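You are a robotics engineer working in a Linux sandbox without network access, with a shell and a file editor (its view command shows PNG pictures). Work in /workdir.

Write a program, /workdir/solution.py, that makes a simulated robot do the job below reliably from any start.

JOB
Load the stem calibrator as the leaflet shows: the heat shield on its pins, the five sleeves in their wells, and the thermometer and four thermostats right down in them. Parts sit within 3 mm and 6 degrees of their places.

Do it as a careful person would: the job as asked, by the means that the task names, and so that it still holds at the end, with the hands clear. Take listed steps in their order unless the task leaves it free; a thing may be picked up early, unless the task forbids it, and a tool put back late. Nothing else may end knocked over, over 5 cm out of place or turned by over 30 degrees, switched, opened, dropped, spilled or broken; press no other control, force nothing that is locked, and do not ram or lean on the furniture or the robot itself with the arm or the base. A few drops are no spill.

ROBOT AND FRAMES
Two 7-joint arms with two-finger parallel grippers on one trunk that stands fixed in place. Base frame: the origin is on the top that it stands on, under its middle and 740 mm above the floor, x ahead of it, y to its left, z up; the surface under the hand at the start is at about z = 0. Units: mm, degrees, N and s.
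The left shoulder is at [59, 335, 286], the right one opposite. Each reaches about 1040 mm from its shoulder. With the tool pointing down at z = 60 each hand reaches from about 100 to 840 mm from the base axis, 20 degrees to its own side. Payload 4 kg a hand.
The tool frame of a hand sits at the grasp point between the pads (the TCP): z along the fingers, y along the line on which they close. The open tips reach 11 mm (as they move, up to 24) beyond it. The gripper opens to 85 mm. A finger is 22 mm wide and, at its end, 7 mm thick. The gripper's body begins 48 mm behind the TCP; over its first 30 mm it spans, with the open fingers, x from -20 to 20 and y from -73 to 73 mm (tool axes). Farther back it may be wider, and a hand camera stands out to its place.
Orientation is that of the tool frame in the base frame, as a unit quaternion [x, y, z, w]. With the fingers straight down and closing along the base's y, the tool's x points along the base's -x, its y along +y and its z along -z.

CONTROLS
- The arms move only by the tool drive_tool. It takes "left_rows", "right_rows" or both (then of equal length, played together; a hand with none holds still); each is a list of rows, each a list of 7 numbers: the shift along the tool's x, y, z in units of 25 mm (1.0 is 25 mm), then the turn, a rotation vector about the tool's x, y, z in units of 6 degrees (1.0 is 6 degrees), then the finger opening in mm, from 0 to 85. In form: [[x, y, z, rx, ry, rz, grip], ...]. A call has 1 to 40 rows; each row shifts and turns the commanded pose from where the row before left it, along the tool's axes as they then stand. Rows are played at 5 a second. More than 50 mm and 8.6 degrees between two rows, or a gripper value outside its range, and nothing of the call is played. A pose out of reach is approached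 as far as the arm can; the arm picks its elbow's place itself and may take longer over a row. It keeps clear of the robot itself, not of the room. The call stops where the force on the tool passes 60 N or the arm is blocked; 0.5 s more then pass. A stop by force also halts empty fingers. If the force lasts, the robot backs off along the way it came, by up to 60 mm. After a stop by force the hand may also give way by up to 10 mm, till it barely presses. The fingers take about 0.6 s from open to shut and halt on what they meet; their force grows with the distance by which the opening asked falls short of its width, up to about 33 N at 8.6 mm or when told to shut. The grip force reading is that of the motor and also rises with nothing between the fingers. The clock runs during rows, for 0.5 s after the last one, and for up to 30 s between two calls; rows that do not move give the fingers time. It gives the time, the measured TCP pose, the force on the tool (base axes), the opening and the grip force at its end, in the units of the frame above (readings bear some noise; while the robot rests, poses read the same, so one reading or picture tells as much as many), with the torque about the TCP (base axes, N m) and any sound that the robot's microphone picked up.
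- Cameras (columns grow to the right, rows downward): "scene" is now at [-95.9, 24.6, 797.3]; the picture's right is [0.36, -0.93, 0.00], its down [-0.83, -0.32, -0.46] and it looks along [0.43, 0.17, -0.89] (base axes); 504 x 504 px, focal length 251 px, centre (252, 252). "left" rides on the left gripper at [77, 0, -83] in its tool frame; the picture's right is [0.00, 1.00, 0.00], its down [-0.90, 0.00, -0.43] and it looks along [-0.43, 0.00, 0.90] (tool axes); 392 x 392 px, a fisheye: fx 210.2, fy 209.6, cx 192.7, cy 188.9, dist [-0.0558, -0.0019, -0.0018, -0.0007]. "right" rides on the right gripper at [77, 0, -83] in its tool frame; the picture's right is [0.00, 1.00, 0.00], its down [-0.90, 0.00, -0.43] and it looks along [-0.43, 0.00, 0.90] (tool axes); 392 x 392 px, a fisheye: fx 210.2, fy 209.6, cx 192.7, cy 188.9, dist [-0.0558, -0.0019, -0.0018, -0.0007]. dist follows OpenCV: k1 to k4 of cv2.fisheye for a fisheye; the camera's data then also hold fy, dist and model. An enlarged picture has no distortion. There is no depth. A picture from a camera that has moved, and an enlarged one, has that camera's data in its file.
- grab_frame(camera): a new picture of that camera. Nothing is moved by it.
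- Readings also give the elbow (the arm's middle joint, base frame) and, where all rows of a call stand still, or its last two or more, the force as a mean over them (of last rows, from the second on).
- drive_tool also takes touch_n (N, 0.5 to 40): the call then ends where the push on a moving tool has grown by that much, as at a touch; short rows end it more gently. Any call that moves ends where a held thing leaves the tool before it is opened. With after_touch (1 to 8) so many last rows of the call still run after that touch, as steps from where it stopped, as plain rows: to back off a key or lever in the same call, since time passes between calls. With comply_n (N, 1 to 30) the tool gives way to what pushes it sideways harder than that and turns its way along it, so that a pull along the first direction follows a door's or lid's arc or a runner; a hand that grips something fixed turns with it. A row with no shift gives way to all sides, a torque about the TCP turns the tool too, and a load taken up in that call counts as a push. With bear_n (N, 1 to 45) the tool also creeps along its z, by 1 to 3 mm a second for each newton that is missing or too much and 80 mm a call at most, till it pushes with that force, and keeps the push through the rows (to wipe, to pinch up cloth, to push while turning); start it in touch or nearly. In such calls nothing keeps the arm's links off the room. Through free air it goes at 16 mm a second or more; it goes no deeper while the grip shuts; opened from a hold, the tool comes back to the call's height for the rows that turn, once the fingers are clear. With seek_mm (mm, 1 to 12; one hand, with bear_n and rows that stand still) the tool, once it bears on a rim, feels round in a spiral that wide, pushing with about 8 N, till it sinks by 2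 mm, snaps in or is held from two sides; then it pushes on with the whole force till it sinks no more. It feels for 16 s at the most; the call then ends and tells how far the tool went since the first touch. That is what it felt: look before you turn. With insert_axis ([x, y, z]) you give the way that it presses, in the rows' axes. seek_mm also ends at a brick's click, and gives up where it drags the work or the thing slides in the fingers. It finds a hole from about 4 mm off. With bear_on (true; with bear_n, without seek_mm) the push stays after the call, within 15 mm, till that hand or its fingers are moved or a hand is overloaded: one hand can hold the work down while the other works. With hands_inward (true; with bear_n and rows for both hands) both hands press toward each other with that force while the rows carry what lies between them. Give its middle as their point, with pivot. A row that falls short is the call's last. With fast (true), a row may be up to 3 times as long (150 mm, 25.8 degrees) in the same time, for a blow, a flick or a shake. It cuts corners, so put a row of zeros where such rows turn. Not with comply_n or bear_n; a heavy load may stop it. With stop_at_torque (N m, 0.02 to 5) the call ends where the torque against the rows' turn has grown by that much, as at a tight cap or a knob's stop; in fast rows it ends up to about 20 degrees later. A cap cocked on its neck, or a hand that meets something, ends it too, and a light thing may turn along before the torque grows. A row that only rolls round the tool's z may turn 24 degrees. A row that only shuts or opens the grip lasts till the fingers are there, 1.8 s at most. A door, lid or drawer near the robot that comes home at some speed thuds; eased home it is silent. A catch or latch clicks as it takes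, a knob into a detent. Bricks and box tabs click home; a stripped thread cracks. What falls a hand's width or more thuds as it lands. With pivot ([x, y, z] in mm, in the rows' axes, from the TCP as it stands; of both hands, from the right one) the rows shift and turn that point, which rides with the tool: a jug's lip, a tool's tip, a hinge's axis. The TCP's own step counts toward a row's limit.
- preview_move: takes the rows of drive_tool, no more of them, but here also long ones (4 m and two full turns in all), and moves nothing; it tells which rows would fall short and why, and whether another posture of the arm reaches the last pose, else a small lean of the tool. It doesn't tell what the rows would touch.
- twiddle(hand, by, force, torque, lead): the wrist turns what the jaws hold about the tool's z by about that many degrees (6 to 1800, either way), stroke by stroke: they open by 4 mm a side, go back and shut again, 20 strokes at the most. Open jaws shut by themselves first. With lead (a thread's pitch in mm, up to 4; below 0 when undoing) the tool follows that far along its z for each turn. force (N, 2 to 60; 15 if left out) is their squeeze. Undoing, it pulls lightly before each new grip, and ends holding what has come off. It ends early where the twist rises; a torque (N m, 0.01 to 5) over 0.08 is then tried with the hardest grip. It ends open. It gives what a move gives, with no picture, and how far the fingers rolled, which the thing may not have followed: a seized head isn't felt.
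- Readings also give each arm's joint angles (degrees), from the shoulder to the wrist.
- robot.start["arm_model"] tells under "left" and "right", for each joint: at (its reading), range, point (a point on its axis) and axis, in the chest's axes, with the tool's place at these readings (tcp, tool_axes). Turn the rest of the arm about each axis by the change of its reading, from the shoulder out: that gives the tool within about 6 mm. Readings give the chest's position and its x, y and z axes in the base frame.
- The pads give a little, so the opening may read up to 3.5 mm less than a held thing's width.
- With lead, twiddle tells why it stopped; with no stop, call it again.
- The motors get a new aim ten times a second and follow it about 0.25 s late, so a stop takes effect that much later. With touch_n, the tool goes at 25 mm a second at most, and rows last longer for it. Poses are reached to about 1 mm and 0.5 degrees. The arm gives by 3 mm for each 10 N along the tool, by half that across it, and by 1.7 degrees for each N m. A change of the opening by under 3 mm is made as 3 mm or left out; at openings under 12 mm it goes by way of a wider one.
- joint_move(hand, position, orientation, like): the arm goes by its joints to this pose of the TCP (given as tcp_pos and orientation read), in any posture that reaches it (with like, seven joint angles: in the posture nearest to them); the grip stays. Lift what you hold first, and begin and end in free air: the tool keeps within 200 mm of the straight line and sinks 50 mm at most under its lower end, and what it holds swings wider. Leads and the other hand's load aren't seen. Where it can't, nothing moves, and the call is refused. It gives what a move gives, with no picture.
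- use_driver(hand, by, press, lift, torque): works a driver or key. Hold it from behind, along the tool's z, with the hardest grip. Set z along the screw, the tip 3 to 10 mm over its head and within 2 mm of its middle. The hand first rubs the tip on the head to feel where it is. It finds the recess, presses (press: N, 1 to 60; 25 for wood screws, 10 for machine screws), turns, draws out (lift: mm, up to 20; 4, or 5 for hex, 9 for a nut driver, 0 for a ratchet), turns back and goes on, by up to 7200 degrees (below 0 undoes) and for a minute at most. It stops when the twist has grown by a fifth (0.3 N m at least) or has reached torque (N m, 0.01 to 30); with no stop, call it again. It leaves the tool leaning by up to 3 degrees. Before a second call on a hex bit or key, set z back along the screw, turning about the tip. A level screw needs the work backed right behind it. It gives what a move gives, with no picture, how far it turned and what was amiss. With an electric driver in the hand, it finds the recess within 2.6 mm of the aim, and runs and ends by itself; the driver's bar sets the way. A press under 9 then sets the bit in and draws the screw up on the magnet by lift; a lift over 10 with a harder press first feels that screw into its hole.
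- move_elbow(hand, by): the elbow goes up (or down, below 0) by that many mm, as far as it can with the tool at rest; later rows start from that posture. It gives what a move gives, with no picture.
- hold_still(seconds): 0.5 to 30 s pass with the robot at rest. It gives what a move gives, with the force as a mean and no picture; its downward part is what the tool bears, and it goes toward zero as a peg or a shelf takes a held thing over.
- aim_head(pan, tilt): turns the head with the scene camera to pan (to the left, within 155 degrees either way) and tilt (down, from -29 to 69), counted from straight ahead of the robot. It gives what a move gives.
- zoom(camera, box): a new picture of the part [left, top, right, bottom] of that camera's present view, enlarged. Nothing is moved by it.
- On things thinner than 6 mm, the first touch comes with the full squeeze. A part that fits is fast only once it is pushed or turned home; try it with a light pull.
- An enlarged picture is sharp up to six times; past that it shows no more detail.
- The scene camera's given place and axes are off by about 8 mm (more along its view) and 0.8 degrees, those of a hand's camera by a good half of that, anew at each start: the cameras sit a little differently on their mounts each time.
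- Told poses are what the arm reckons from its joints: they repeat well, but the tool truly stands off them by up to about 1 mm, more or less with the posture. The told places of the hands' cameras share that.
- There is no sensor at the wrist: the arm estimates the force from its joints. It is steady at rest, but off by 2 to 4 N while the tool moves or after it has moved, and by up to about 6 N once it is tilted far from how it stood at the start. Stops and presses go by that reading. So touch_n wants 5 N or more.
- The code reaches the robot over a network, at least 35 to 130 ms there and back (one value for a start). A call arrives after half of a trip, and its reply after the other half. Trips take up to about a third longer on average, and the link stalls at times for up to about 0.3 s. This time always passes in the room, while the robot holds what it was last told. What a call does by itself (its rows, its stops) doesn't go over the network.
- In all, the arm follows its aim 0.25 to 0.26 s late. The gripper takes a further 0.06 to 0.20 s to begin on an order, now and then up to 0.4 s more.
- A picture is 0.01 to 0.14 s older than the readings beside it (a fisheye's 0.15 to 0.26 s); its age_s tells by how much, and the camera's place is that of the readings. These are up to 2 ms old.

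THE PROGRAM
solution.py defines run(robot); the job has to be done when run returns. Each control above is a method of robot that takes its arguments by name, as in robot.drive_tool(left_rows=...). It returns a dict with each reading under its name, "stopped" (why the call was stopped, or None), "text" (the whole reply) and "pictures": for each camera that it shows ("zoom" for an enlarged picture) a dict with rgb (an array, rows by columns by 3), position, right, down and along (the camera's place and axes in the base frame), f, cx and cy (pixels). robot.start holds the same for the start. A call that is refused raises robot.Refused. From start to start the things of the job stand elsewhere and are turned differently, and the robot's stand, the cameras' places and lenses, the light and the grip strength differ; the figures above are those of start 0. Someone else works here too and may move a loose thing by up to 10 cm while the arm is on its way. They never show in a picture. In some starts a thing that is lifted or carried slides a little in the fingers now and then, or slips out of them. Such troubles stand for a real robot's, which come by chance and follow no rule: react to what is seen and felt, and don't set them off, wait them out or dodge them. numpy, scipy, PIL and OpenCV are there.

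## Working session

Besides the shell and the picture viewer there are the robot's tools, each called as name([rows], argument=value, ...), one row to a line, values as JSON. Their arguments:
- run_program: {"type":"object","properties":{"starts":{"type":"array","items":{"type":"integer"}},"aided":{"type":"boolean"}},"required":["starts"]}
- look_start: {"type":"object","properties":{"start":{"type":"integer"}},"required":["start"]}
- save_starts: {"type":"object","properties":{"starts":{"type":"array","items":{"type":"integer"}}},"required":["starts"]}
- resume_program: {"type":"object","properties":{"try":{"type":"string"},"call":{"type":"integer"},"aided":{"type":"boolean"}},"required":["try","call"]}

Start 0 reads:
time: 0.0
left_tcp_pos: [486.1, 552.8, 296.5]
left_orientation: [0.0, 1.0, -0.001, -0.001]
left_wrist_force: [0.0, 0.0, 0.0]
left_moment: [0.0, 0.0, 0.0]
left_gripper_width: 85.3
left_grasp_force: 0.0
left_joint angles: [-7.6, 25.9, 32.3, 78.1, -13.7, 80.0, -140.4]
left_elbow: [243.9, 361.1, 663.2]
right_tcp_pos: [375.9, -9.1, 338.4]
right_orientation: [0.0, 1.0, 0.0, -0.001]
right_wrist_force: [0.0, 0.0, 0.0]
right_moment: [0.0, 0.0, 0.0]
right_gripper_width: 85.3
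right_grasp_force: 0.0
right_joint angles: [44.9, 19.2, -0.4, 77.3, 0.1, 83.6, 134.6]
right_elbow: [162.0, -236.1, 683.3]
chest position: [-0.1, 0.1, 285.8]
chest axes: [[1.0, 0.0002, 0.0], [-0.0002, 1.0, 0.0], [0.0, 0.0, 1.0]]
head pan, tilt: [21.0, 62.4]
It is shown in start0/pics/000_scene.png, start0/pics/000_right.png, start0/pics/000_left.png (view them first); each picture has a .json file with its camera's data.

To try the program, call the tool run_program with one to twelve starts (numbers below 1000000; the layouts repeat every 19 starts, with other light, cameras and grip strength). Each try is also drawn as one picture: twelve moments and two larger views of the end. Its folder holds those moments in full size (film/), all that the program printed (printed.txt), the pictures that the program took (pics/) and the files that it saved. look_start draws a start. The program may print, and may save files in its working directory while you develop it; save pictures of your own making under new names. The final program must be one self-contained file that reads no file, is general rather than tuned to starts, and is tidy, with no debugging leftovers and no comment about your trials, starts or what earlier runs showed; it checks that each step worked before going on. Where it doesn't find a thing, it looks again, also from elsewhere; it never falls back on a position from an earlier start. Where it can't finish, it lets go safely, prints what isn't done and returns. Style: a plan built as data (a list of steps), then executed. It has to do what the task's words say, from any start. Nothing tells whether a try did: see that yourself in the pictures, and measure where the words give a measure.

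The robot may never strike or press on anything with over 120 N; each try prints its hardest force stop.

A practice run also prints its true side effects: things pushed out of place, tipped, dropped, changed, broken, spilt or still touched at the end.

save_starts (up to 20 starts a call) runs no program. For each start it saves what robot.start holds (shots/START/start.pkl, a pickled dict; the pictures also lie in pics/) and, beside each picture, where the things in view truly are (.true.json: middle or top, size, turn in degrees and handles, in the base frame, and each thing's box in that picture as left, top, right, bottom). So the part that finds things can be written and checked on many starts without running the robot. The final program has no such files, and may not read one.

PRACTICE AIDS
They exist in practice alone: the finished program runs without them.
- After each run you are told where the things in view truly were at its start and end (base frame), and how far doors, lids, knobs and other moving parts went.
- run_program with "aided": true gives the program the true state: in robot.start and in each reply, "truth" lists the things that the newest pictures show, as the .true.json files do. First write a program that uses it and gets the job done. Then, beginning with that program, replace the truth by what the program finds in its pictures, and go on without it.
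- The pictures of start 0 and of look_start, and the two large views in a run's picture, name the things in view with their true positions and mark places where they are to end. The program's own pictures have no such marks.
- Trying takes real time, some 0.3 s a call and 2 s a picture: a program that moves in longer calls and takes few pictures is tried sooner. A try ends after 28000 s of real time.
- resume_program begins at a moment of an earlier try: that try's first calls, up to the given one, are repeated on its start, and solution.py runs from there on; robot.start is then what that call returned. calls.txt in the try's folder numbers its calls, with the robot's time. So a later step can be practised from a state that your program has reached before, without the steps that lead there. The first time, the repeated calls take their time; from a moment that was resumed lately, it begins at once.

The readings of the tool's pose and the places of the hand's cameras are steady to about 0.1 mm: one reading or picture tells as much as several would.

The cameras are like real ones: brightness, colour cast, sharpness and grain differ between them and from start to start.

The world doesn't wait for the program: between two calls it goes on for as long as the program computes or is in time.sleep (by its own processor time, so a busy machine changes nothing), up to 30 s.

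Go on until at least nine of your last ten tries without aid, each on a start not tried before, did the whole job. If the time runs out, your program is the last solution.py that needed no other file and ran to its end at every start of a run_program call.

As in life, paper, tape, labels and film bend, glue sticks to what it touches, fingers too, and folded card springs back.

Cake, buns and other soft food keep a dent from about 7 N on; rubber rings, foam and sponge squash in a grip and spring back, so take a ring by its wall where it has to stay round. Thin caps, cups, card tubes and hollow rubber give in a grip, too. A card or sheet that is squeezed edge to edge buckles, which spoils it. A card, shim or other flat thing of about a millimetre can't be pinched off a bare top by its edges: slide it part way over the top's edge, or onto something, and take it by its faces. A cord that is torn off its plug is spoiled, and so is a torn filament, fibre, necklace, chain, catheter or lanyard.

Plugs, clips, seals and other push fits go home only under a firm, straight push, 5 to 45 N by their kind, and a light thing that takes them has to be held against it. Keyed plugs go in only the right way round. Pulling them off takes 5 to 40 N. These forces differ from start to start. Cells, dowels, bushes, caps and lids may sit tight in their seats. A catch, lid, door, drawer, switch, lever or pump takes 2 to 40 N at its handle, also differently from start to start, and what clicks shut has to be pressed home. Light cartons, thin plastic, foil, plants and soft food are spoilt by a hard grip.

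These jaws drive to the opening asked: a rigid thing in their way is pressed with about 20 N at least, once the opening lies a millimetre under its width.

```bash
cd /workdir; ls -laR . | head -50; for f in start0/pics/*.json; do echo $f; cat $f; echo; done; nproc; free -g; python3 -c "import cv2, numpy, scipy; print(cv2.__version__, numpy.__version__, scipy.__version__)"
```

```text
.:
total 16
drwxr-xr-x  4 agent agent 4096 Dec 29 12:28 .
drwxr-xr-x 22 root  root  4096 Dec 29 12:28 ..
drwxr-xr-x  2 agent agent 4096 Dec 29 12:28 pics
drwxr-xr-x  3 agent agent 4096 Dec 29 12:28 start0

./pics:
total 8
drwxr-xr-x 2 agent agent 4096 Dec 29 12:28 .
drwxr-xr-x 4 agent agent 4096 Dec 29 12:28 ..

./start0:
total 12
drwxr-xr-x 3 agent agent 4096 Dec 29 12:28 .
drwxr-xr-x 4 agent agent 4096 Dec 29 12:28 ..
drwxr-xr-x 2 agent agent 4096 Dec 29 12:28 pics

./start0/pics:
total 852
drwxr-xr-x 2 agent agent   4096 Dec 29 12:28 .
drwxr-xr-x 3 agent agent   4096 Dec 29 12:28 ..
-rw-r--r-- 1 agent agent    270 Jan  1  1970 000_left.json
-rw-r--r-- 1 agent agent 200076 Jan  1  1970 000_left.png
-rw-r--r-- 1 agent agent    269 Jan  1  1970 000_right.json
-rw-r--r-- 1 agent agent 252603 Jan  1  1970 000_right.png
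-rw-r--r-- 1 agent agent    193 Jan  1  1970 000_scene.json
-rw-r--r-- 1 agent agent 393725 Jan  1  1970 000_scene.png
start0/pics/000_left.json
{"position": [410.0, 553.1, 379.9], "right": [-0.0018, 1.0, -0.0008], "down": [0.9031, 0.002, 0.4294], "along": [0.4294, 0.0001, -0.9031], "f": 210.2, "cx": 192.7, "cy": 188.9, "fy": 209.6, "dist": [-0.0558, -0.0019, -0.0018, -0.0007], "model": "fisheye", "age_s": 0.19}
start0/pics/000_right.json
{"position": [299.2, -8.4, 420.7], "right": [-0.0012, 1.0, -0.0002], "down": [0.9033, 0.0011, 0.429], "along": [0.429, 0.0003, -0.9034], "f": 210.2, "cx": 192.7, "cy": 188.9, "fy": 209.6, "dist": [-0.0558, -0.0019, -0.0018, -0.0007], "model": "fisheye", "age_s": 0.222}
start0/pics/000_scene.json
{"position": [-95.9, 24.6, 797.3], "right": [0.3585, -0.9335, 0.0], "down": [-0.8274, -0.3177, -0.4631], "along": [0.4323, 0.166, -0.8863], "f": 250.7, "cx": 252.0, "cy": 252.0, "age_s": 0.017}
2
               total        used        free      shared  buff/cache   available
Mem:               3           0           3           0           0           3
Swap:              0           0           0
4.12.0 2.3.5 1.16.1
```

View /workdir/start0/pics/000_scene.png

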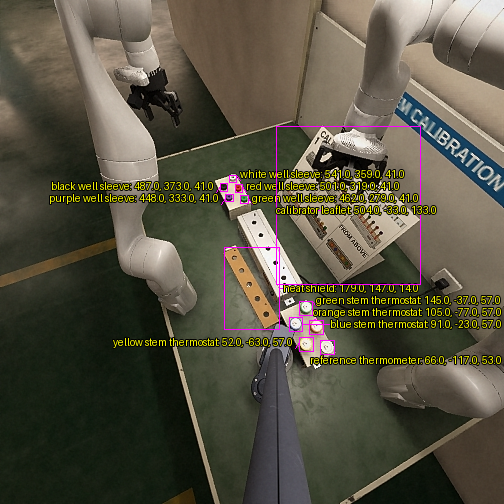

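View /workdir/start0/pics/000_right.png

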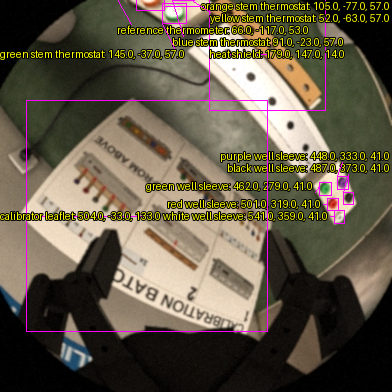

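View /workdir/start0/pics/000_left.png

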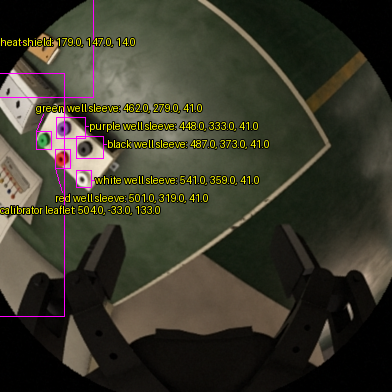

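save_starts(starts=[0,1,2,3,4,5,6,7,8,9,10,11,12,13,14,15,16,17,18])

```text
shots/0: start.pkl, pics/000_scene.true.json, pics/000_right.true.json, pics/000_left.true.json
shots/1: start.pkl, pics/000_scene.true.json, pics/000_right.true.json, pics/000_left.true.json
shots/2: start.pkl, pics/000_scene.true.json, pics/000_right.true.json, pics/000_left.true.json
shots/3: start.pkl, pics/000_scene.true.json, pics/000_right.true.json, pics/000_left.true.json
shots/4: start.pkl, pics/000_scene.true.json, pics/000_right.true.json, pics/000_left.true.json
shots/5: start.pkl, pics/000_scene.true.json, pics/000_right.true.json, pics/000_left.true.json
shots/6: start.pkl, pics/000_scene.true.json, pics/000_right.true.json, pics/000_left.true.json
shots/7: start.pkl, pics/000_scene.true.json, pics/000_right.true.json, pics/000_left.true.json
shots/8: start.pkl, pics/000_scene.true.json, pics/000_right.true.json, pics/000_left.true.json
shots/9: start.pkl, pics/000_scene.true.json, pics/000_right.true.json, pics/000_left.true.json
shots/10: start.pkl, pics/000_scene.true.json, pics/000_right.true.json, pics/000_left.true.json
shots/11: start.pkl, pics/000_scene.true.json, pics/000_right.true.json, pics/000_left.true.json
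shots/12: start.pkl, pics/000_scene.true.json, pics/000_right.true.json, pics/000_left.true.json
shots/13: start.pkl, pics/000_scene.true.json, pics/000_right.true.json, pics/000_left.true.json
shots/14: start.pkl, pics/000_scene.true.json, pics/000_right.true.json, pics/000_left.true.json
shots/15: start.pkl, pics/000_scene.true.json, pics/000_right.true.json, pics/000_left.true.json
shots/16: start.pkl, pics/000_scene.true.json, pics/000_right.true.json, pics/000_left.true.json
shots/17: start.pkl, pics/000_scene.true.json, pics/000_right.true.json, pics/000_left.true.json
shots/18: start.pkl, pics/000_scene.true.json, pics/000_right.true.json, pics/000_left.true.json
```

look_start(start=1)

```text
time: 0.0
left_tcp_pos: [488.8, 409.8, 339.7]
left_orientation: [0.0, 1.0, -0.001, 0.001]
left_wrist_force: [0.0, 0.0, 0.0]
left_moment: [0.0, 0.0, 0.0]
left_gripper_width: 85.3
left_grasp_force: 0.0
left_joint angles: [12.3, 18.2, 32.8, 80.9, -9.9, 83.7, -159.6]
left_elbow: [192.9, 307.9, 684.1]
right_tcp_pos: [376.1, 4.3, 287.2]
right_orientation: [0.001, 1.0, -0.001, 0.0]
right_wrist_force: [0.0, 0.0, 0.0]
right_moment: [0.0, 0.0, 0.0]
right_gripper_width: 85.3
right_grasp_force: 0.1
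right_joint angles: [45.2, 21.9, -1.9, 82.8, 0.7, 75.4, 132.8]
right_elbow: [174.0, -223.0, 676.0]
chest position: [0.0, 0.1, 285.7]
chest axes: [[1.0, 0.0002, 0.0], [-0.0002, 1.0, 0.0], [0.0, 0.0, 1.0]]
head pan, tilt: [11.6, 65.6]
pictures: runs/002_start1/pics/000_scene.png, runs/002_start1/pics/000_right.png, runs/002_start1/pics/000_left.png
```

```bash
cd /workdir; ls -R shots/0 runs; python3 -c "
import json
print(json.dumps(json.load(open('shots/0/pics/000_scene.true.json'))))
print(json.dumps(json.load(open('shots/0/pics/000_right.true.json'))))
import pickle
d=pickle.load(open('shots/0/start.pkl','rb'))
for k,v in d.items():
    if k=='pictures':
        for c,p in v.items(): print(c,{a:(b if a!='rgb' else b.shape) for a,b in p.items()})
    else: print(k,repr(v))
"
```

```text
runs:
002_start1

runs/002_start1:
pics

runs/002_start1/pics:
000_left.json
000_left.png
000_right.json
000_right.png
000_scene.json
000_scene.png

shots/0:
pics
start.pkl

shots/0/pics:
000_left.json
000_left.png
000_left.true.json
000_right.json
000_right.png
000_right.true.json
000_scene.json
000_scene.png
000_scene.true.json
{"time_s": 0.0, "things": [{"name": "heat shield", "centre": [179.0, 147.0, 14.0], "size": [296.0, 50.0, 8.0], "yaw": -131.0, "tilt": 3, "foot_top_z": [3.0, 24.0], "box": [224, 247, 279, 329]}, {"name": "green well sleeve", "centre": [462.0, 279.0, 41.0], "size": [26.0, 26.0, 72.0], "yaw": -135.0, "tilt": 0, "foot_top_z": [5.0, 77.0], "box": [240, 195, 248, 203]}, {"name": "white well sleeve", "centre": [541.0, 359.0, 41.0], "size": [26.0, 26.0, 72.0], "yaw": -135.0, "tilt": 0, "foot_top_z": [5.0, 77.0], "box": [229, 175, 236, 182]}, {"name": "red well sleeve", "centre": [501.0, 319.0, 41.0], "size": [26.0, 26.0, 72.0], "yaw": -135.0, "tilt": 0, "foot_top_z":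 [5.0, 77.0], "box": [235, 184, 242, 192]}, {"name": "black well sleeve", "centre": [487.0, 373.0, 41.0], "size": [26.0, 26.0, 72.0], "yaw": -135.0, "tilt": 0, "foot_top_z": [5.0, 77.0], "box": [220, 183, 227, 191]}, {"name": "purple well sleeve", "centre": [448.0, 333.0, 41.0], "size": [26.0, 26.0, 72.0], "yaw": -135.0, "tilt": 0, "foot_top_z": [5.0, 77.0], "box": [225, 194, 233, 201]}, {"name": "reference thermometer", "centre": [66.0, -117.0, 53.0], "size": [32.0, 32.0, 87.0], "yaw": -135.0, "tilt": 0, "foot_top_z": [9.0, 96.0], "box": [320, 340, 334, 354]}, {"name": "orange stem thermostat", "centre": [105.0, -77.0, 57.0], "size": [32.0, 32.0, 95.0], "yaw": -135.0, "tilt": 0, "foot_top_z": [9.0, 104.0], "box": [309, 320, 323, 334]}, {"name": "yellow stem thermostat", "centre": [52.0, -63.0, 57.0], "size": [32.0, 32.0, 95.0], "yaw": -135.0, "tilt": 0, "foot_top_z": [9.0, 104.0], "box": [299, 337, 313, 351]}, {"name": "blue stem thermostat", "centre": [91.0, -23.0, 57.0], "size": [32.0, 32.0, 95.0], "yaw": -135.0, "tilt": 0, "foot_top_z": [9.0, 104.0], "box": [289, 317, 302, 331]}, {"name": "green stem thermostat", "centre": [145.0, -37.0, 57.0], "size": [32.0, 32.0, 95.0], "yaw": -135.0, "tilt": 0, "foot_top_z": [9.0, 104.0], "box": [299, 301, 312, 315]}, {"name": "calibrator leaflet", "centre": [504.0, -33.0, 133.0], "size": [420.0, 193.0, 265.0], "yaw": -131.0, "tilt": 0, "foot_top_z": [0.0, 265.0], "box": [276, 126, 420, 284]}]}
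{"time_s": 0.0, "things": [{"name": "heat shield", "centre": [179.0, 147.0, 14.0], "size": [296.0, 50.0, 8.0], "yaw": -131.0, "tilt": 3, "foot_top_z": [3.0, 24.0], "box": [209, -4, 325, 110]}, {"name": "green well sleeve", "centre": [462.0, 279.0, 41.0], "size": [26.0, 26.0, 72.0], "yaw": -135.0, "tilt": 0, "foot_top_z": [5.0, 77.0], "box": [319, 182, 331, 195]}, {"name": "white well sleeve", "centre": [541.0, 359.0, 41.0], "size": [26.0, 26.0, 72.0], "yaw": -135.0, "tilt": 0, "foot_top_z": [5.0, 77.0], "box": [334, 210, 344, 223]}, {"name": "red well sleeve", "centre": [501.0, 319.0, 41.0], "size": [26.0, 26.0, 72.0], "yaw": -135.0, "tilt": 0, "foot_top_z": [5.0, 77.0], "box": [327, 198, 338, 210]}, {"name": "black well sleeve", "centre": [487.0, 373.0, 41.0], "size": [26.0, 26.0, 72.0], "yaw": -135.0, "tilt": 0, "foot_top_z": [5.0, 77.0], "box": [343, 192, 353, 204]}, {"name": "purple well sleeve", "centre": [448.0, 333.0, 41.0], "size": [26.0, 26.0, 72.0], "yaw": -135.0, "tilt": 0, "foot_top_z": [5.0, 77.0], "box": [337, 176, 348, 189]}, {"name": "reference thermometer", "centre": [66.0, -117.0, 53.0], "size": [32.0, 32.0, 87.0], "yaw": -135.0, "tilt": 0, "foot_top_z": [9.0, 96.0], "box": [117, -20, 145, -1]}, {"name": "orange stem thermostat", "centre": [105.0, -77.0, 57.0], "size": [32.0, 32.0, 95.0], "yaw": -135.0, "tilt": 0, "foot_top_z": [9.0, 104.0], "box": [136, -11, 164, 10]}, {"name": "yellow stem thermostat", "centre": [52.0, -63.0, 57.0], "size": [32.0, 32.0, 95.0], "yaw": -135.0, "tilt": 0, "foot_top_z": [9.0, 104.0], "box": [147, -29, 173, -12]}, {"name": "blue stem thermostat", "centre": [91.0, -23.0, 57.0], "size": [32.0, 32.0, 95.0], "yaw": -135.0, "tilt": 0, "foot_top_z": [9.0, 104.0], "box": [172, -18, 194, 0]}, {"name": "green stem thermostat", "centre":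 [145.0, -37.0, 57.0], "size": [32.0, 32.0, 95.0], "yaw": -135.0, "tilt": 0, "foot_top_z": [9.0, 104.0], "box": [162, 3, 186, 23]}, {"name": "calibrator leaflet", "centre": [504.0, -33.0, 133.0], "size": [420.0, 193.0, 265.0], "yaw": -131.0, "tilt": 0, "foot_top_z": [0.0, 265.0], "box": [26, 100, 267, 331]}]}
stopped None
text 'time: 0.0\nleft_tcp_pos: [486.1, 552.8, 296.5]\nleft_orientation: [0.0, 1.0, -0.001, -0.001]\nleft_wrist_force: [0.0, 0.0, 0.0]\nleft_moment: [0.0, 0.0, 0.0]\nleft_gripper_width: 85.3\nleft_grasp_force: 0.0\nleft_joint angles: [-7.6, 25.9, 32.3, 78.1, -13.7, 80.0, -140.4]\nleft_elbow: [243.9, 361.1, 663.2]\nright_tcp_pos: [375.9, -9.1, 338.4]\nright_orientation: [0.0, 1.0, 0.0, -0.001]\nright_wrist_force: [0.0, 0.0, 0.0]\nright_moment: [0.0, 0.0, 0.0]\nright_gripper_width: 85.3\nright_grasp_force: 0.0\nright_joint angles: [44.9, 19.2, -0.4, 77.3, 0.1, 83.6, 134.6]\nright_elbow: [162.0, -236.1, 683.3]\nchest position: [-0.1, 0.1, 285.8]\nchest axes: [[1.0, 0.0002, 0.0], [-0.0002, 1.0, 0.0], [0.0, 0.0, 1.0]]\nhead pan, tilt: [21.0, 62.4]'
time 0.0
left_tcp_pos [486.1, 552.8, 296.5]
left_orientation [0.0, 1.0, -0.001, -0.001]
left_wrist_force [0.0, 0.0, 0.0]
left_moment [0.0, 0.0, 0.0]
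left_gripper_width 85.3
left_grasp_force 0.0
left_joint angles [-7.6, 25.9, 32.3, 78.1, -13.7, 80.0, -140.4]
left_elbow [243.9, 361.1, 663.2]
right_tcp_pos [375.9, -9.1, 338.4]
right_orientation [0.0, 1.0, 0.0, -0.001]
right_wrist_force [0.0, 0.0, 0.0]
right_moment [0.0, 0.0, 0.0]
right_gripper_width 85.3
right_grasp_force 0.0
right_joint angles [44.9, 19.2, -0.4, 77.3, 0.1, 83.6, 134.6]
right_elbow [162.0, -236.1, 683.3]
chest position [-0.1, 0.1, 285.8]
chest axes [[1.0, 0.0002, 0.0], [-0.0002, 1.0, 0.0], [0.0, 0.0, 1.0]]
head pan, tilt [21.0, 62.4]
scene {'position': array([-95.9,  24.6, 797.3]), 'right': array([ 0.3585, -0.9335,  0.    ]), 'down': array([-0.8274, -0.3177, -0.4631]), 'along': array([ 0.4323,  0.166 , -0.8863]), 'f': 250.7, 'cx': 252.0, 'cy': 252.0, 'age_s': 0.017, 'rgb': (504, 504, 3)}
right {'position': array([299.2,  -8.4, 420.7]), 'right': array([-1.2e-03,  1.0e+00, -2.0e-04]), 'down': array([0.9033, 0.0011, 0.429 ]), 'along': array([ 4.290e-01,  3.000e-04, -9.034e-01]), 'f': 210.2, 'cx': 192.7, 'cy': 188.9, 'fy': 209.6, 'dist': array([-0.0558, -0.0019, -0.0018, -0.0007]), 'model': 'fisheye', 'age_s': 0.222, 'rgb': (392, 392, 3)}
left {'position': array([410. , 553.1, 379.9]), 'right': array([-1.8e-03,  1.0e+00, -8.0e-04]), 'down': array([0.9031, 0.002 , 0.4294]), 'along': array([ 4.294e-01,  1.000e-04, -9.031e-01]), 'f': 210.2, 'cx': 192.7, 'cy': 188.9, 'fy': 209.6, 'dist': array([-0.0558, -0.0019, -0.0018, -0.0007]), 'model': 'fisheye', 'age_s': 0.19, 'rgb': (392, 392, 3)}
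arm_model {'left': {'at': [-7.56, 25.88, 32.32, 78.13, -13.71, 79.96, -140.36], 'range': [[-175.0, 175.0], [-126.0, 126.0], [-175.0, 175.0], [2.0, 145.0], [-175.0, 175.0], [-117.0, 117.0], [-175.0, 175.0]], 'point': [[60.0, 330.0, -128.3], [59.3, 335.3, 0.0], [149.5, 353.7, 189.3], [244.3, 360.9, 377.1], [406.0, 486.9, 339.0], [486.3, 553.3, 320.3], [486.2, 553.0, 152.9]], 'axis': [[0.0, 0.0, -1.0], [-0.1316, 0.9913, 0.0], [0.4327, 0.0574, 0.8997], [-0.588, 0.7745, 0.2333], [0.7578, 0.6283, -0.1759], [-0.6383, 0.7698, 0.0], [-0.0012, -0.001, -1.0]], 'slides': [False, False, False, False, False, False, False], 'tcp': [486.1, 552.9, 10.8], 'tool_axes': [[-1.0, -0.0003, 0.0012], [-0.0003, 1.0, -0.001], [-0.0012, -0.001, -1.0]]}, 'right': {'at': [44.95, 19.18, -0.43, 77.26, 0.09, 83.62, 134.63], 'range': [[-175.0, 175.0], [-126.0, 126.0], [-175.0, 175.0], [2.0, 145.0], [-175.0, 175.0], [-117.0, 117.0], [-175.0, 175.0]], 'point': [[60.0, -330.0, -128.3], [63.8, -333.8, 0.0], [117.2, -289.5, 198.7], [161.6, -236.2, 397.5], [302.6, -84.3, 374.1], [376.4, -9.3, 362.3], [376.0, -9.2, 194.8]], 'axis': [[0.0, 0.0, 1.0], [-0.7065, 0.7077, 0.0], [-0.2325, -0.2321, -0.9445], [-0.7114, 0.7027, 0.0024], [-0.6981, -0.7072, 0.112], [-0.7116, 0.7026, 0.0009], [0.0013, 0.0001, 1.0]], 'slides': [False, False, False, False, False, False, False], 'tcp': [375.9, -9.2, 52.8], 'tool_axes': [[-1.0, 0.0001, 0.0013], [0.0001, 1.0, -0.0001], [-0.0013, -0.0001, -1.0]]}}
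```

```bash
cd /workdir; mkdir -p tmp; python3 -c "
from PIL import Image
ims=[Image.open(f'shots/{i}/pics/000_scene.png').convert('RGB') for i in range(19)]
for k in range(0,19,6):
    M=Image.new('RGB',(504*3,504*2))
    for j,im in enumerate(ims[k:k+6]): M.paste(im,((j%3)*504,(j//3)*504))
    M.save(f'tmp/m{k//6}.png')
"
```

```text
(no output)
```

View /workdir/tmp/m0.png

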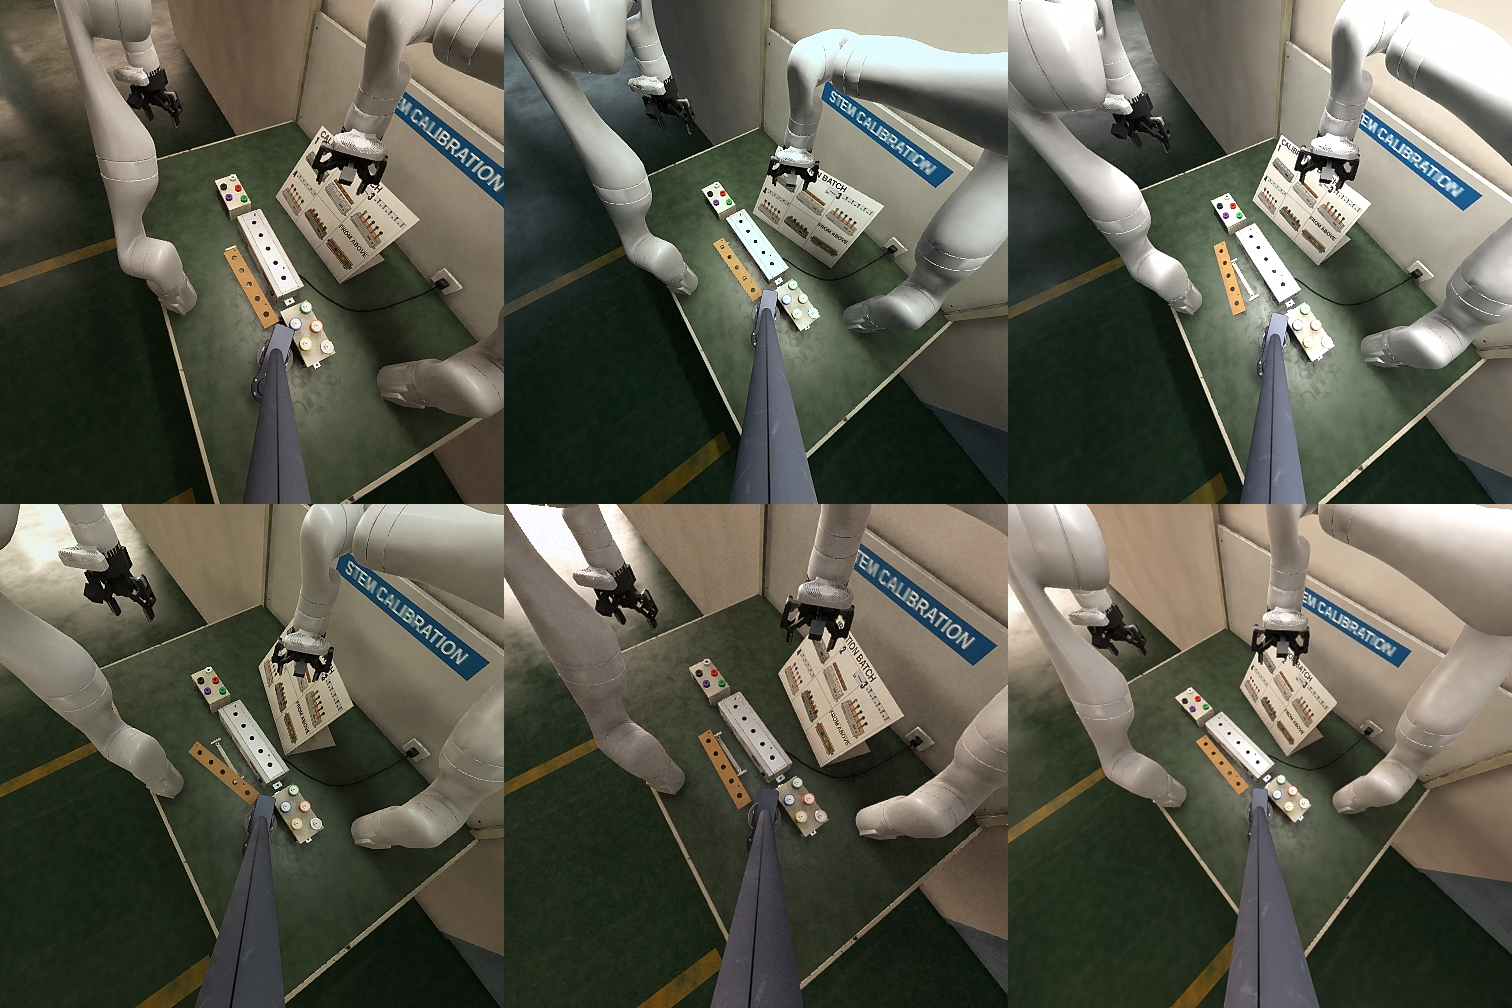

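```bash
cd /workdir; python3 -c "
import json,pickle
for i in range(19):
    T={}
    for c in ['scene','left','right']:
        for t in json.load(open(f'shots/{i}/pics/000_{c}.true.json'))['things']: T[t['name']]=t
    d=pickle.load(open(f'shots/{i}/start.pkl','rb'))
    print(i,d['left_tcp_pos'],d['right_tcp_pos'],d['head pan, tilt'],d['pictures']['scene']['position'],d['pictures']['scene']['f'])
    for n in ['heat shield','calibrator leaflet']:
        t=T[n];print('   ',n,t['centre'],t['yaw'],t['tilt'],t['foot_top_z'],t['size'])
    print('   ',[(n.split()[0],t['centre'][:2]) for n,t in T.items() if 'sleeve' in n], T['red well sleeve']['yaw'])
    print('   ',[(n.split()[0],t['centre'][:2]) for n,t in T.items() if 'thermo' in n], T['reference thermometer']['yaw'])
"
```

```text
0 [486.1, 552.8, 296.5] [375.9, -9.1, 338.4] [21.0, 62.4] [-95.9  24.6 797.3] 250.7
    heat shield [179.0, 147.0, 14.0] -131.0 3 [3.0, 24.0] [296.0, 50.0, 8.0]
    calibrator leaflet [504.0, -33.0, 133.0] -131.0 0 [0.0, 265.0] [420.0, 193.0, 265.0]
    [('green', [462.0, 279.0]), ('white', [541.0, 359.0]), ('red', [501.0, 319.0]), ('black', [487.0, 373.0]), ('purple', [448.0, 333.0])] -135.0
    [('reference', [66.0, -117.0]), ('orange', [105.0, -77.0]), ('yellow', [52.0, -63.0]), ('blue', [91.0, -23.0]), ('green', [145.0, -37.0])] -135.0
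1 [488.8, 409.8, 339.7] [376.1, 4.3, 287.2] [11.6, 65.6] [-97.   12.8 793.6] 204.1
    heat shield [158.0, 147.0, 14.0] -133.0 0 [10.0, 18.0] [296.0, 50.0, 8.0]
    calibrator leaflet [423.0, -88.0, 133.0] -118.0 0 [0.0, 265.0] [420.0, 193.0, 265.0]
    [('green', [426.0, 244.0]), ('white', [506.0, 323.0]), ('red', [466.0, 284.0]), ('black', [452.0, 337.0]), ('purple', [412.0, 298.0])] -135.0
    [('reference', [30.0, -152.0]), ('orange', [70.0, -112.0]), ('yellow', [16.0, -98.0]), ('blue', [56.0, -59.0]), ('green', [110.0, -73.0])] -135.0
2 [401.6, 480.8, 368.2] [375.4, -22.3, 371.1] [15.1, 61.9] [-93.   18.1 797.9] 226.3
    heat shield [186.0, 218.0, 11.0] -147.0 17 [0.0, 22.0] [296.0, 50.0, 8.0]
    calibrator leaflet [519.0, 5.0, 133.0] -127.0 0 [0.0, 265.0] [420.0, 193.0, 265.0]
    [('green', [426.0, 244.0]), ('white', [506.0, 323.0]), ('red', [466.0, 284.0]), ('black', [452.0, 337.0]), ('purple', [412.0, 298.0])] -135.0
    [('reference', [30.0, -152.0]), ('orange', [70.0, -112.0]), ('yellow', [16.0, -98.0]), ('blue', [56.0, -59.0]), ('green', [110.0, -73.0])] -135.0
3 [389.5, 438.3, 368.5] [376.2, -6.0, 282.6] [14.0, 67.2] [-99.9  15.  791.9] 237.7
    heat shield [140.0, 165.0, 11.0] -117.0 17 [0.0, 22.0] [296.0, 50.0, 8.0]
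    calibrator leaflet [487.0, -25.0, 133.0] -154.0 0 [0.0, 265.0] [420.0, 193.0, 265.0]
    [('green', [426.0, 244.0]), ('white', [506.0, 323.0]), ('red', [466.0, 284.0]), ('black', [452.0, 337.0]), ('purple', [412.0, 298.0])] -135.0
    [('reference', [30.0, -152.0]), ('orange', [70.0, -112.0]), ('yellow', [16.0, -98.0]), ('blue', [56.0, -59.0]), ('green', [110.0, -73.0])] -135.0
4 [423.3, 463.6, 281.8] [375.6, -20.4, 351.8] [11.8, 68.8] [-101.5   12.2  790.2] 235.9
    heat shield [137.0, 167.0, 10.0] -137.0 12 [0.0, 20.0] [296.0, 50.0, 8.0]
    calibrator leaflet [438.0, -132.0, 133.0] -150.0 0 [0.0, 265.0] [420.0, 193.0, 265.0]
    [('green', [426.0, 244.0]), ('white', [506.0, 323.0]), ('red', [466.0, 284.0]), ('black', [452.0, 337.0]), ('purple', [412.0, 298.0])] -135.0
    [('reference', [30.0, -152.0]), ('orange', [70.0, -112.0]), ('yellow', [16.0, -98.0]), ('blue', [56.0, -59.0]), ('green', [110.0, -73.0])] -135.0
5 [466.2, 451.0, 298.4] [374.4, -34.0, 372.4] [2.0, 66.2] [-96.6   2.2 792.9] 204.9
    heat shield [193.0, 160.0, 14.0] -138.0 0 [10.0, 18.0] [296.0, 50.0, 8.0]
    calibrator leaflet [469.0, -78.0, 133.0] -148.0 0 [0.0, 265.0] [420.0, 193.0, 265.0]
    [('green', [426.0, 244.0]), ('white', [506.0, 323.0]), ('red', [466.0, 284.0]), ('black', [452.0, 337.0]), ('purple', [412.0, 298.0])] -135.0
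    [('reference', [30.0, -152.0]), ('orange', [70.0, -112.0]), ('yellow', [16.0, -98.0]), ('blue', [56.0, -59.0]), ('green', [110.0, -73.0])] -135.0
6 [521.4, 469.2, 279.3] [374.0, -40.6, 304.5] [1.2, 68.8] [-100.3    1.3  790.2] 212.2
    heat shield [139.0, 154.0, 12.0] -135.0 17 [0.0, 23.0] [296.0, 50.0, 8.0]
    calibrator leaflet [491.0, -41.0, 133.0] -153.0 0 [0.0, 265.0] [420.0, 193.0, 265.0]
    [('green', [426.0, 244.0]), ('white', [506.0, 323.0]), ('red', [466.0, 284.0]), ('black', [452.0, 337.0]), ('purple', [412.0, 298.0])] -135.0
    [('reference', [30.0, -152.0]), ('orange', [70.0, -112.0]), ('yellow', [16.0, -98.0]), ('blue', [56.0, -59.0]), ('green', [110.0, -73.0])] -135.0
7 [471.9, 413.0, 290.9] [376.1, -7.2, 371.5] [7.2, 67.5] [-99.    7.7 791.5] 258.7
    heat shield [132.0, 165.0, 10.0] -138.0 11 [0.0, 20.0] [296.0, 50.0, 8.0]
    calibrator leaflet [482.0, -28.0, 133.0] -141.0 0 [0.0, 265.0] [420.0, 193.0, 265.0]
    [('green', [426.0, 244.0]), ('white', [506.0, 323.0]), ('red', [466.0, 284.0]), ('black', [452.0, 337.0]), ('purple', [412.0, 298.0])] -135.0
    [('reference', [30.0, -152.0]), ('orange', [70.0, -112.0]), ('yellow', [16.0, -98.0]), ('blue', [56.0, -59.0]), ('green', [110.0, -73.0])] -135.0
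8 [457.6, 429.5, 382.0] [375.0, -22.9, 280.0] [10.4, 65.7] [-96.9  11.6 793.5] 211.6
    heat shield [145.0, 159.0, 12.0] -135.0 18 [0.0, 23.0] [296.0, 50.0, 8.0]
    calibrator leaflet [474.0, 39.0, 133.0] -126.0 0 [0.0, 265.0] [420.0, 193.0, 265.0]
    [('green', [426.0, 244.0]), ('white', [506.0, 323.0]), ('red', [466.0, 284.0]), ('black', [452.0, 337.0]), ('purple', [412.0, 298.0])] -135.0
    [('reference', [30.0, -152.0]), ('orange', [70.0, -112.0]), ('yellow', [16.0, -98.0]), ('blue', [56.0, -59.0]), ('green', [110.0, -73.0])] -135.0
9 [437.8, 442.5, 324.6] [376.0, 11.6, 364.2] [11.6, 68.3] [-100.9   12.1  790.7] 230.5
    heat shield [210.0, 201.0, 14.0] -137.0 0 [10.0, 18.0] [296.0, 50.0, 8.0]
    calibrator leaflet [496.0, 22.0, 133.0] -147.0 0 [0.0, 265.0] [420.0, 193.0, 265.0]
    [('green', [426.0, 244.0]), ('white', [506.0, 323.0]), ('red', [466.0, 284.0]), ('black', [452.0, 337.0]), ('purple', [412.0, 298.0])] -135.0
    [('reference', [30.0, -152.0]), ('orange', [70.0, -112.0]), ('yellow', [16.0, -98.0]), ('blue', [56.0, -59.0]), ('green', [110.0, -73.0])] -135.0
10 [422.0, 464.3, 349.7] [376.0, -11.4, 300.9] [12.6, 63.4] [-94.3  14.7 796.1] 217.9
    heat shield [173.0, 174.0, 14.0] -138.0 0 [10.0, 18.0] [296.0, 50.0, 8.0]
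    calibrator leaflet [527.0, -58.0, 133.0] -146.0 0 [0.0, 265.0] [420.0, 193.0, 265.0]
    [('green', [462.0, 279.0]), ('white', [541.0, 359.0]), ('red', [501.0, 319.0]), ('black', [487.0, 373.0]), ('purple', [448.0, 333.0])] -135.0
    [('reference', [66.0, -117.0]), ('orange', [105.0, -77.0]), ('yellow', [52.0, -63.0]), ('blue', [91.0, -23.0]), ('green', [145.0, -37.0])] -135.0
11 [474.7, 404.7, 348.7] [375.3, 28.2, 317.2] [7.2, 66.0] [-96.8   8.  793.2] 237.2
    heat shield [199.0, 219.0, 12.0] -144.0 10 [0.0, 24.0] [296.0, 50.0, 8.0]
    calibrator leaflet [465.0, 16.0, 133.0] -134.0 0 [0.0, 265.0] [420.0, 193.0, 265.0]
    [('green', [426.0, 244.0]), ('white', [506.0, 323.0]), ('red', [466.0, 284.0]), ('black', [452.0, 337.0]), ('purple', [412.0, 298.0])] -135.0
    [('reference', [30.0, -152.0]), ('orange', [70.0, -112.0]), ('yellow', [16.0, -98.0]), ('blue', [56.0, -59.0]), ('green', [110.0, -73.0])] -135.0
12 [422.4, 498.0, 292.3] [374.4, -37.8, 346.9] [15.7, 67.0] [-100.    16.8  792.1] 254.3
    heat shield [204.0, 213.0, 12.0] -150.0 3 [0.0, 24.0] [296.0, 50.0, 8.0]
    calibrator leaflet [459.0, -78.0, 133.0] -130.0 0 [0.0, 265.0] [420.0, 193.0, 265.0]
    [('green', [426.0, 244.0]), ('white', [506.0, 323.0]), ('red', [466.0, 284.0]), ('black', [452.0, 337.0]), ('purple', [412.0, 298.0])] -135.0
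    [('reference', [30.0, -152.0]), ('orange', [70.0, -112.0]), ('yellow', [16.0, -98.0]), ('blue', [56.0, -59.0]), ('green', [110.0, -73.0])] -135.0
13 [353.7, 293.7, 382.6] [376.4, -8.3, 323.1] [3.2, 66.6] [-97.3   3.4 792.5] 207.4
    heat shield [147.0, 152.0, 14.0] -127.0 12 [0.0, 27.0] [296.0, 50.0, 8.0]
    calibrator leaflet [491.0, 25.0, 133.0] -125.0 0 [0.0, 265.0] [420.0, 193.0, 265.0]
    [('green', [426.0, 244.0]), ('white', [506.0, 323.0]), ('red', [466.0, 284.0]), ('black', [452.0, 337.0]), ('purple', [412.0, 298.0])] -135.0
    [('reference', [30.0, -152.0]), ('orange', [70.0, -112.0]), ('yellow', [16.0, -98.0]), ('blue', [56.0, -59.0]), ('green', [110.0, -73.0])] -135.0
14 [398.0, 370.6, 322.8] [375.9, 17.8, 301.1] [12.7, 65.5] [-97.1  14.1 793.8] 228.1
    heat shield [202.0, 218.0, 12.0] -157.0 3 [0.0, 24.0] [296.0, 50.0, 8.0]
    calibrator leaflet [429.0, -81.0, 133.0] -123.0 0 [0.0, 265.0] [420.0, 193.0, 265.0]
    [('green', [426.0, 244.0]), ('white', [506.0, 323.0]), ('red', [466.0, 284.0]), ('black', [452.0, 337.0]), ('purple', [412.0, 298.0])] -135.0
    [('reference', [30.0, -152.0]), ('orange', [70.0, -112.0]), ('yellow', [16.0, -98.0]), ('blue', [56.0, -59.0]), ('green', [110.0, -73.0])] -135.0
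15 [449.5, 438.1, 317.9] [373.8, -42.5, 343.5] [-2.6, 68.8] [-100.4   -2.7  790.2] 239.0
    heat shield [186.0, 164.0, 14.0] -130.0 0 [10.0, 18.0] [296.0, 50.0, 8.0]
    calibrator leaflet [510.0, -71.0, 133.0] -137.0 0 [0.0, 265.0] [420.0, 193.0, 265.0]
    [('green', [426.0, 244.0]), ('white', [506.0, 323.0]), ('red', [466.0, 284.0]), ('black', [452.0, 337.0]), ('purple', [412.0, 298.0])] -135.0
    [('reference', [30.0, -152.0]), ('orange', [70.0, -112.0]), ('yellow', [16.0, -98.0]), ('blue', [56.0, -59.0]), ('green', [110.0, -73.0])] -135.0
16 [444.7, 366.6, 289.4] [376.4, -2.8, 297.9] [13.4, 65.3] [-97.1  15.  793.9] 188.5
    heat shield [203.0, 211.0, 12.0] -149.0 3 [0.0, 24.0] [296.0, 50.0, 8.0]
    calibrator leaflet [466.0, -93.0, 133.0] -126.0 0 [0.0, 265.0] [420.0, 193.0, 265.0]
    [('green', [426.0, 244.0]), ('white', [506.0, 323.0]), ('red', [466.0, 284.0]), ('black', [452.0, 337.0]), ('purple', [412.0, 298.0])] -135.0
    [('reference', [30.0, -152.0]), ('orange', [70.0, -112.0]), ('yellow', [16.0, -98.0]), ('blue', [56.0, -59.0]), ('green', [110.0, -73.0])] -135.0
17 [417.0, 349.0, 315.5] [374.1, -38.1, 355.6] [-0.6, 66.2] [-9.660e+01 -6.000e-01  7.929e+02] 191.4
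    heat shield [232.0, 222.0, 14.0] -142.0 3 [3.0, 24.0] [296.0, 50.0, 8.0]
    calibrator leaflet [531.0, 3.0, 133.0] -128.0 0 [0.0, 265.0] [420.0, 193.0, 265.0]
    [('green', [426.0, 244.0]), ('white', [506.0, 323.0]), ('red', [466.0, 284.0]), ('black', [452.0, 337.0]), ('purple', [412.0, 298.0])] -135.0
    [('reference', [30.0, -152.0]), ('orange', [70.0, -112.0]), ('yellow', [16.0, -98.0]), ('blue', [56.0, -59.0]), ('green', [110.0, -73.0])] -135.0
18 [403.6, 449.2, 288.9] [375.7, 21.1, 284.6] [3.9, 62.9] [-92.2   4.6 796.7] 212.1
    heat shield [159.0, 197.0, 10.0] -154.0 2 [0.0, 21.0] [296.0, 50.0, 8.0]
    calibrator leaflet [511.0, -30.0, 133.0] -119.0 0 [0.0, 265.0] [420.0, 193.0, 265.0]
    [('green', [426.0, 244.0]), ('white', [506.0, 323.0]), ('red', [466.0, 284.0]), ('black', [452.0, 337.0]), ('purple', [412.0, 298.0])] -135.0
    [('reference', [30.0, -152.0]), ('orange', [70.0, -112.0]), ('yellow', [16.0, -98.0]), ('blue', [56.0, -59.0]), ('green', [110.0, -73.0])] -135.0
```

```bash
cd /workdir; cat > solution.py <<'E'
import numpy as np
def run(robot):
    r=robot.drive_tool(right_rows=[[0,-1.5,-0.5,0,0,0,85]]*6)
    print(r['text'])
    robot.grab_frame(camera='scene')
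    robot.zoom(camera='scene',box=[270,120,430,290])
    robot.zoom(camera='scene',box=[275,130,365,220])
    robot.zoom(camera='scene',box=[335,170,425,260])
    robot.zoom(camera='scene',box=[285,195,385,295])
    robot.zoom(camera='scene',box=[200,165,350,380])
    robot.zoom(camera='scene',box=[215,200,315,330])
    robot.zoom(camera='scene',box=[270,285,350,375])
E
```

```text
(no output)
```

run_program(starts=[0], aided=true)

```text
start 0: the program ran to its end; ended at 3 s after 9 calls; force stops 0; side effects: none; picture: runs/003_start0/film.png
truly, at the start (base frame, mm): heat shield middle [179.0, 147.0, 14.0], turned -131.0 degrees; green well sleeve middle [462.0, 279.0, 41.0], turned -135.0 degrees; white well sleeve middle [541.0, 359.0, 41.0], turned -135.0 degrees; red well sleeve middle [501.0, 319.0, 41.0], turned -135.0 degrees; black well sleeve middle [487.0, 373.0, 41.0], turned -135.0 degrees; purple well sleeve middle [448.0, 333.0, 41.0], turned -135.0 degrees; reference thermometer middle [66.0, -117.0, 53.0], turned -135.0 degrees; orange stem thermostat middle [105.0, -77.0, 57.0], turned -135.0 degrees; yellow stem thermostat middle [52.0, -63.0, 57.0], turned -135.0 degrees; blue stem thermostat middle [91.0, -23.0, 57.0], turned -135.0 degrees; green stem thermostat middle [145.0, -37.0, 57.0], turned -135.0 degrees; calibrator leaflet middle [504.0, -33.0, 133.0], turned -131.0 degrees
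truly, at the end (base frame, mm): heat shield middle [179.0, 147.0, 14.0], turned -131.0 degrees; green well sleeve middle [462.0, 279.0, 41.0], turned -135.0 degrees; white well sleeve middle [541.0, 359.0, 41.0], turned -135.0 degrees; red well sleeve middle [501.0, 319.0, 41.0], turned -135.0 degrees; black well sleeve middle [487.0, 373.0, 41.0], turned -135.0 degrees; purple well sleeve middle [448.0, 333.0, 41.0], turned -135.0 degrees; reference thermometer middle [66.0, -117.0, 53.0], turned -135.0 degrees; orange stem thermostat middle [105.0, -77.0, 57.0], turned -135.0 degrees; yellow stem thermostat middle [52.0, -63.0, 57.0], turned -135.0 degrees; blue stem thermostat middle [91.0, -23.0, 57.0], turned -135.0 degrees; green stem thermostat middle [145.0, -37.0, 57.0], turned -135.0 degrees; calibrator leaflet middle [504.0, -33.0, 133.0], turned -131.0 degrees
time: 1.9
left_tcp_pos: [486.1, 552.7, 296.5]
left_orientation: [0.0, 1.0, -0.001, -0.001]
left_wrist_force: [0.0, 0.0, 0.0]
left_moment: [0.02, -0.01, 0.0]
left_gripper_width: 85.3
left_grasp_force: 0.1
left_joint angles: [-7.6, 25.9, 32.3, 78.1, -13.7, 80.0, -140.4]
left_elbow: [243.9, 361.1, 663.2]
right_tcp_pos: [375.6, -234.1, 414.3]
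right_orientation: [0.0, 1.0, 0.002, -0.001]
right_wrist_force: [0.2, -0.1, 0.3]
right_moment: [-0.14, 0.1, 0.01]
right_gripper_width: 85.3
right_grasp_force: 0.1
right_joint angles: [23.6, 2.0, 7.5, 84.9, -0.4, 93.2, 163.8]
right_elbow: [76.0, -329.1, 706.0]
right joints allow a turn about the tool's z of: [340.0, -10.0]
chest position: [-0.1, 0.1, 285.8]
chest axes: [[1.0, -0.0001, 0.0], [0.0001, 1.0, 0.0], [0.0, 0.0, 1.0]]
head pan, tilt: [21.0, 62.4]
```

```bash
cd /workdir; ls -R runs/003_start0; cat runs/003_start0/calls.txt; cat runs/003_start0/pics/00[3]*.json; cat > tmp/mont.py <<'E'
import sys
from PIL import Image
out=sys.argv[1]; n=int(sys.argv[2]); fs=sys.argv[3:]
ims=[Image.open(f).convert('RGB') for f in fs]
w=max(i.width for i in ims);h=max(i.height for i in ims)
M=Image.new('RGB',(w*n,h*((len(ims)+n-1)//n)))
for j,im in enumerate(ims): M.paste(im,((j%n)*w,(j//n)*h))
M.save(out); print(M.size)
E
python3 tmp/mont.py tmp/a.png 2 $(ls runs/003_start0/pics/*zoom*.png | head -4); python3 tmp/mont.py tmp/b.png 2 $(ls runs/003_start0/pics/*zoom*.png | tail -3)
```

```text
runs/003_start0:
calls.txt
film
film.png
pics
printed.txt
solution.py

runs/003_start0/film:
00_0s.png
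01_0s.png
02_0s.png
03_2s.png
04_2s.png
05_2s.png
06_2s.png
07_2s.png
08_2s.png
09_3s.png
10_3s.png
11_3s.png

runs/003_start0/pics:
000_left.json
000_left.png
000_right.json
000_right.png
000_scene.json
000_scene.png
002_scene.json
002_scene.png
003_zoom.json
003_zoom.png
004_zoom.json
004_zoom.png
005_zoom.json
005_zoom.png
006_zoom.json
006_zoom.png
007_zoom.json
007_zoom.png
008_zoom.json
008_zoom.png
009_zoom.json
009_zoom.png
1 1.9 s drive_tool
2 2.0 s grab_frame
3 2.1 s zoom
4 2.1 s zoom
5 2.2 s zoom
6 2.3 s zoom
7 2.4 s zoom
8 2.5 s zoom
9 2.6 s zoom
{"position": [-95.9, 24.6, 797.3], "right": [0.3583, -0.9336, 0.0], "down": [-0.8275, -0.3175, -0.4631], "along": [0.4323, 0.1659, -0.8863], "f": 743.1, "cx": -38.5, "cy": 391.3, "age_s": 0.014}(1008, 1008)
(1008, 1008)
```

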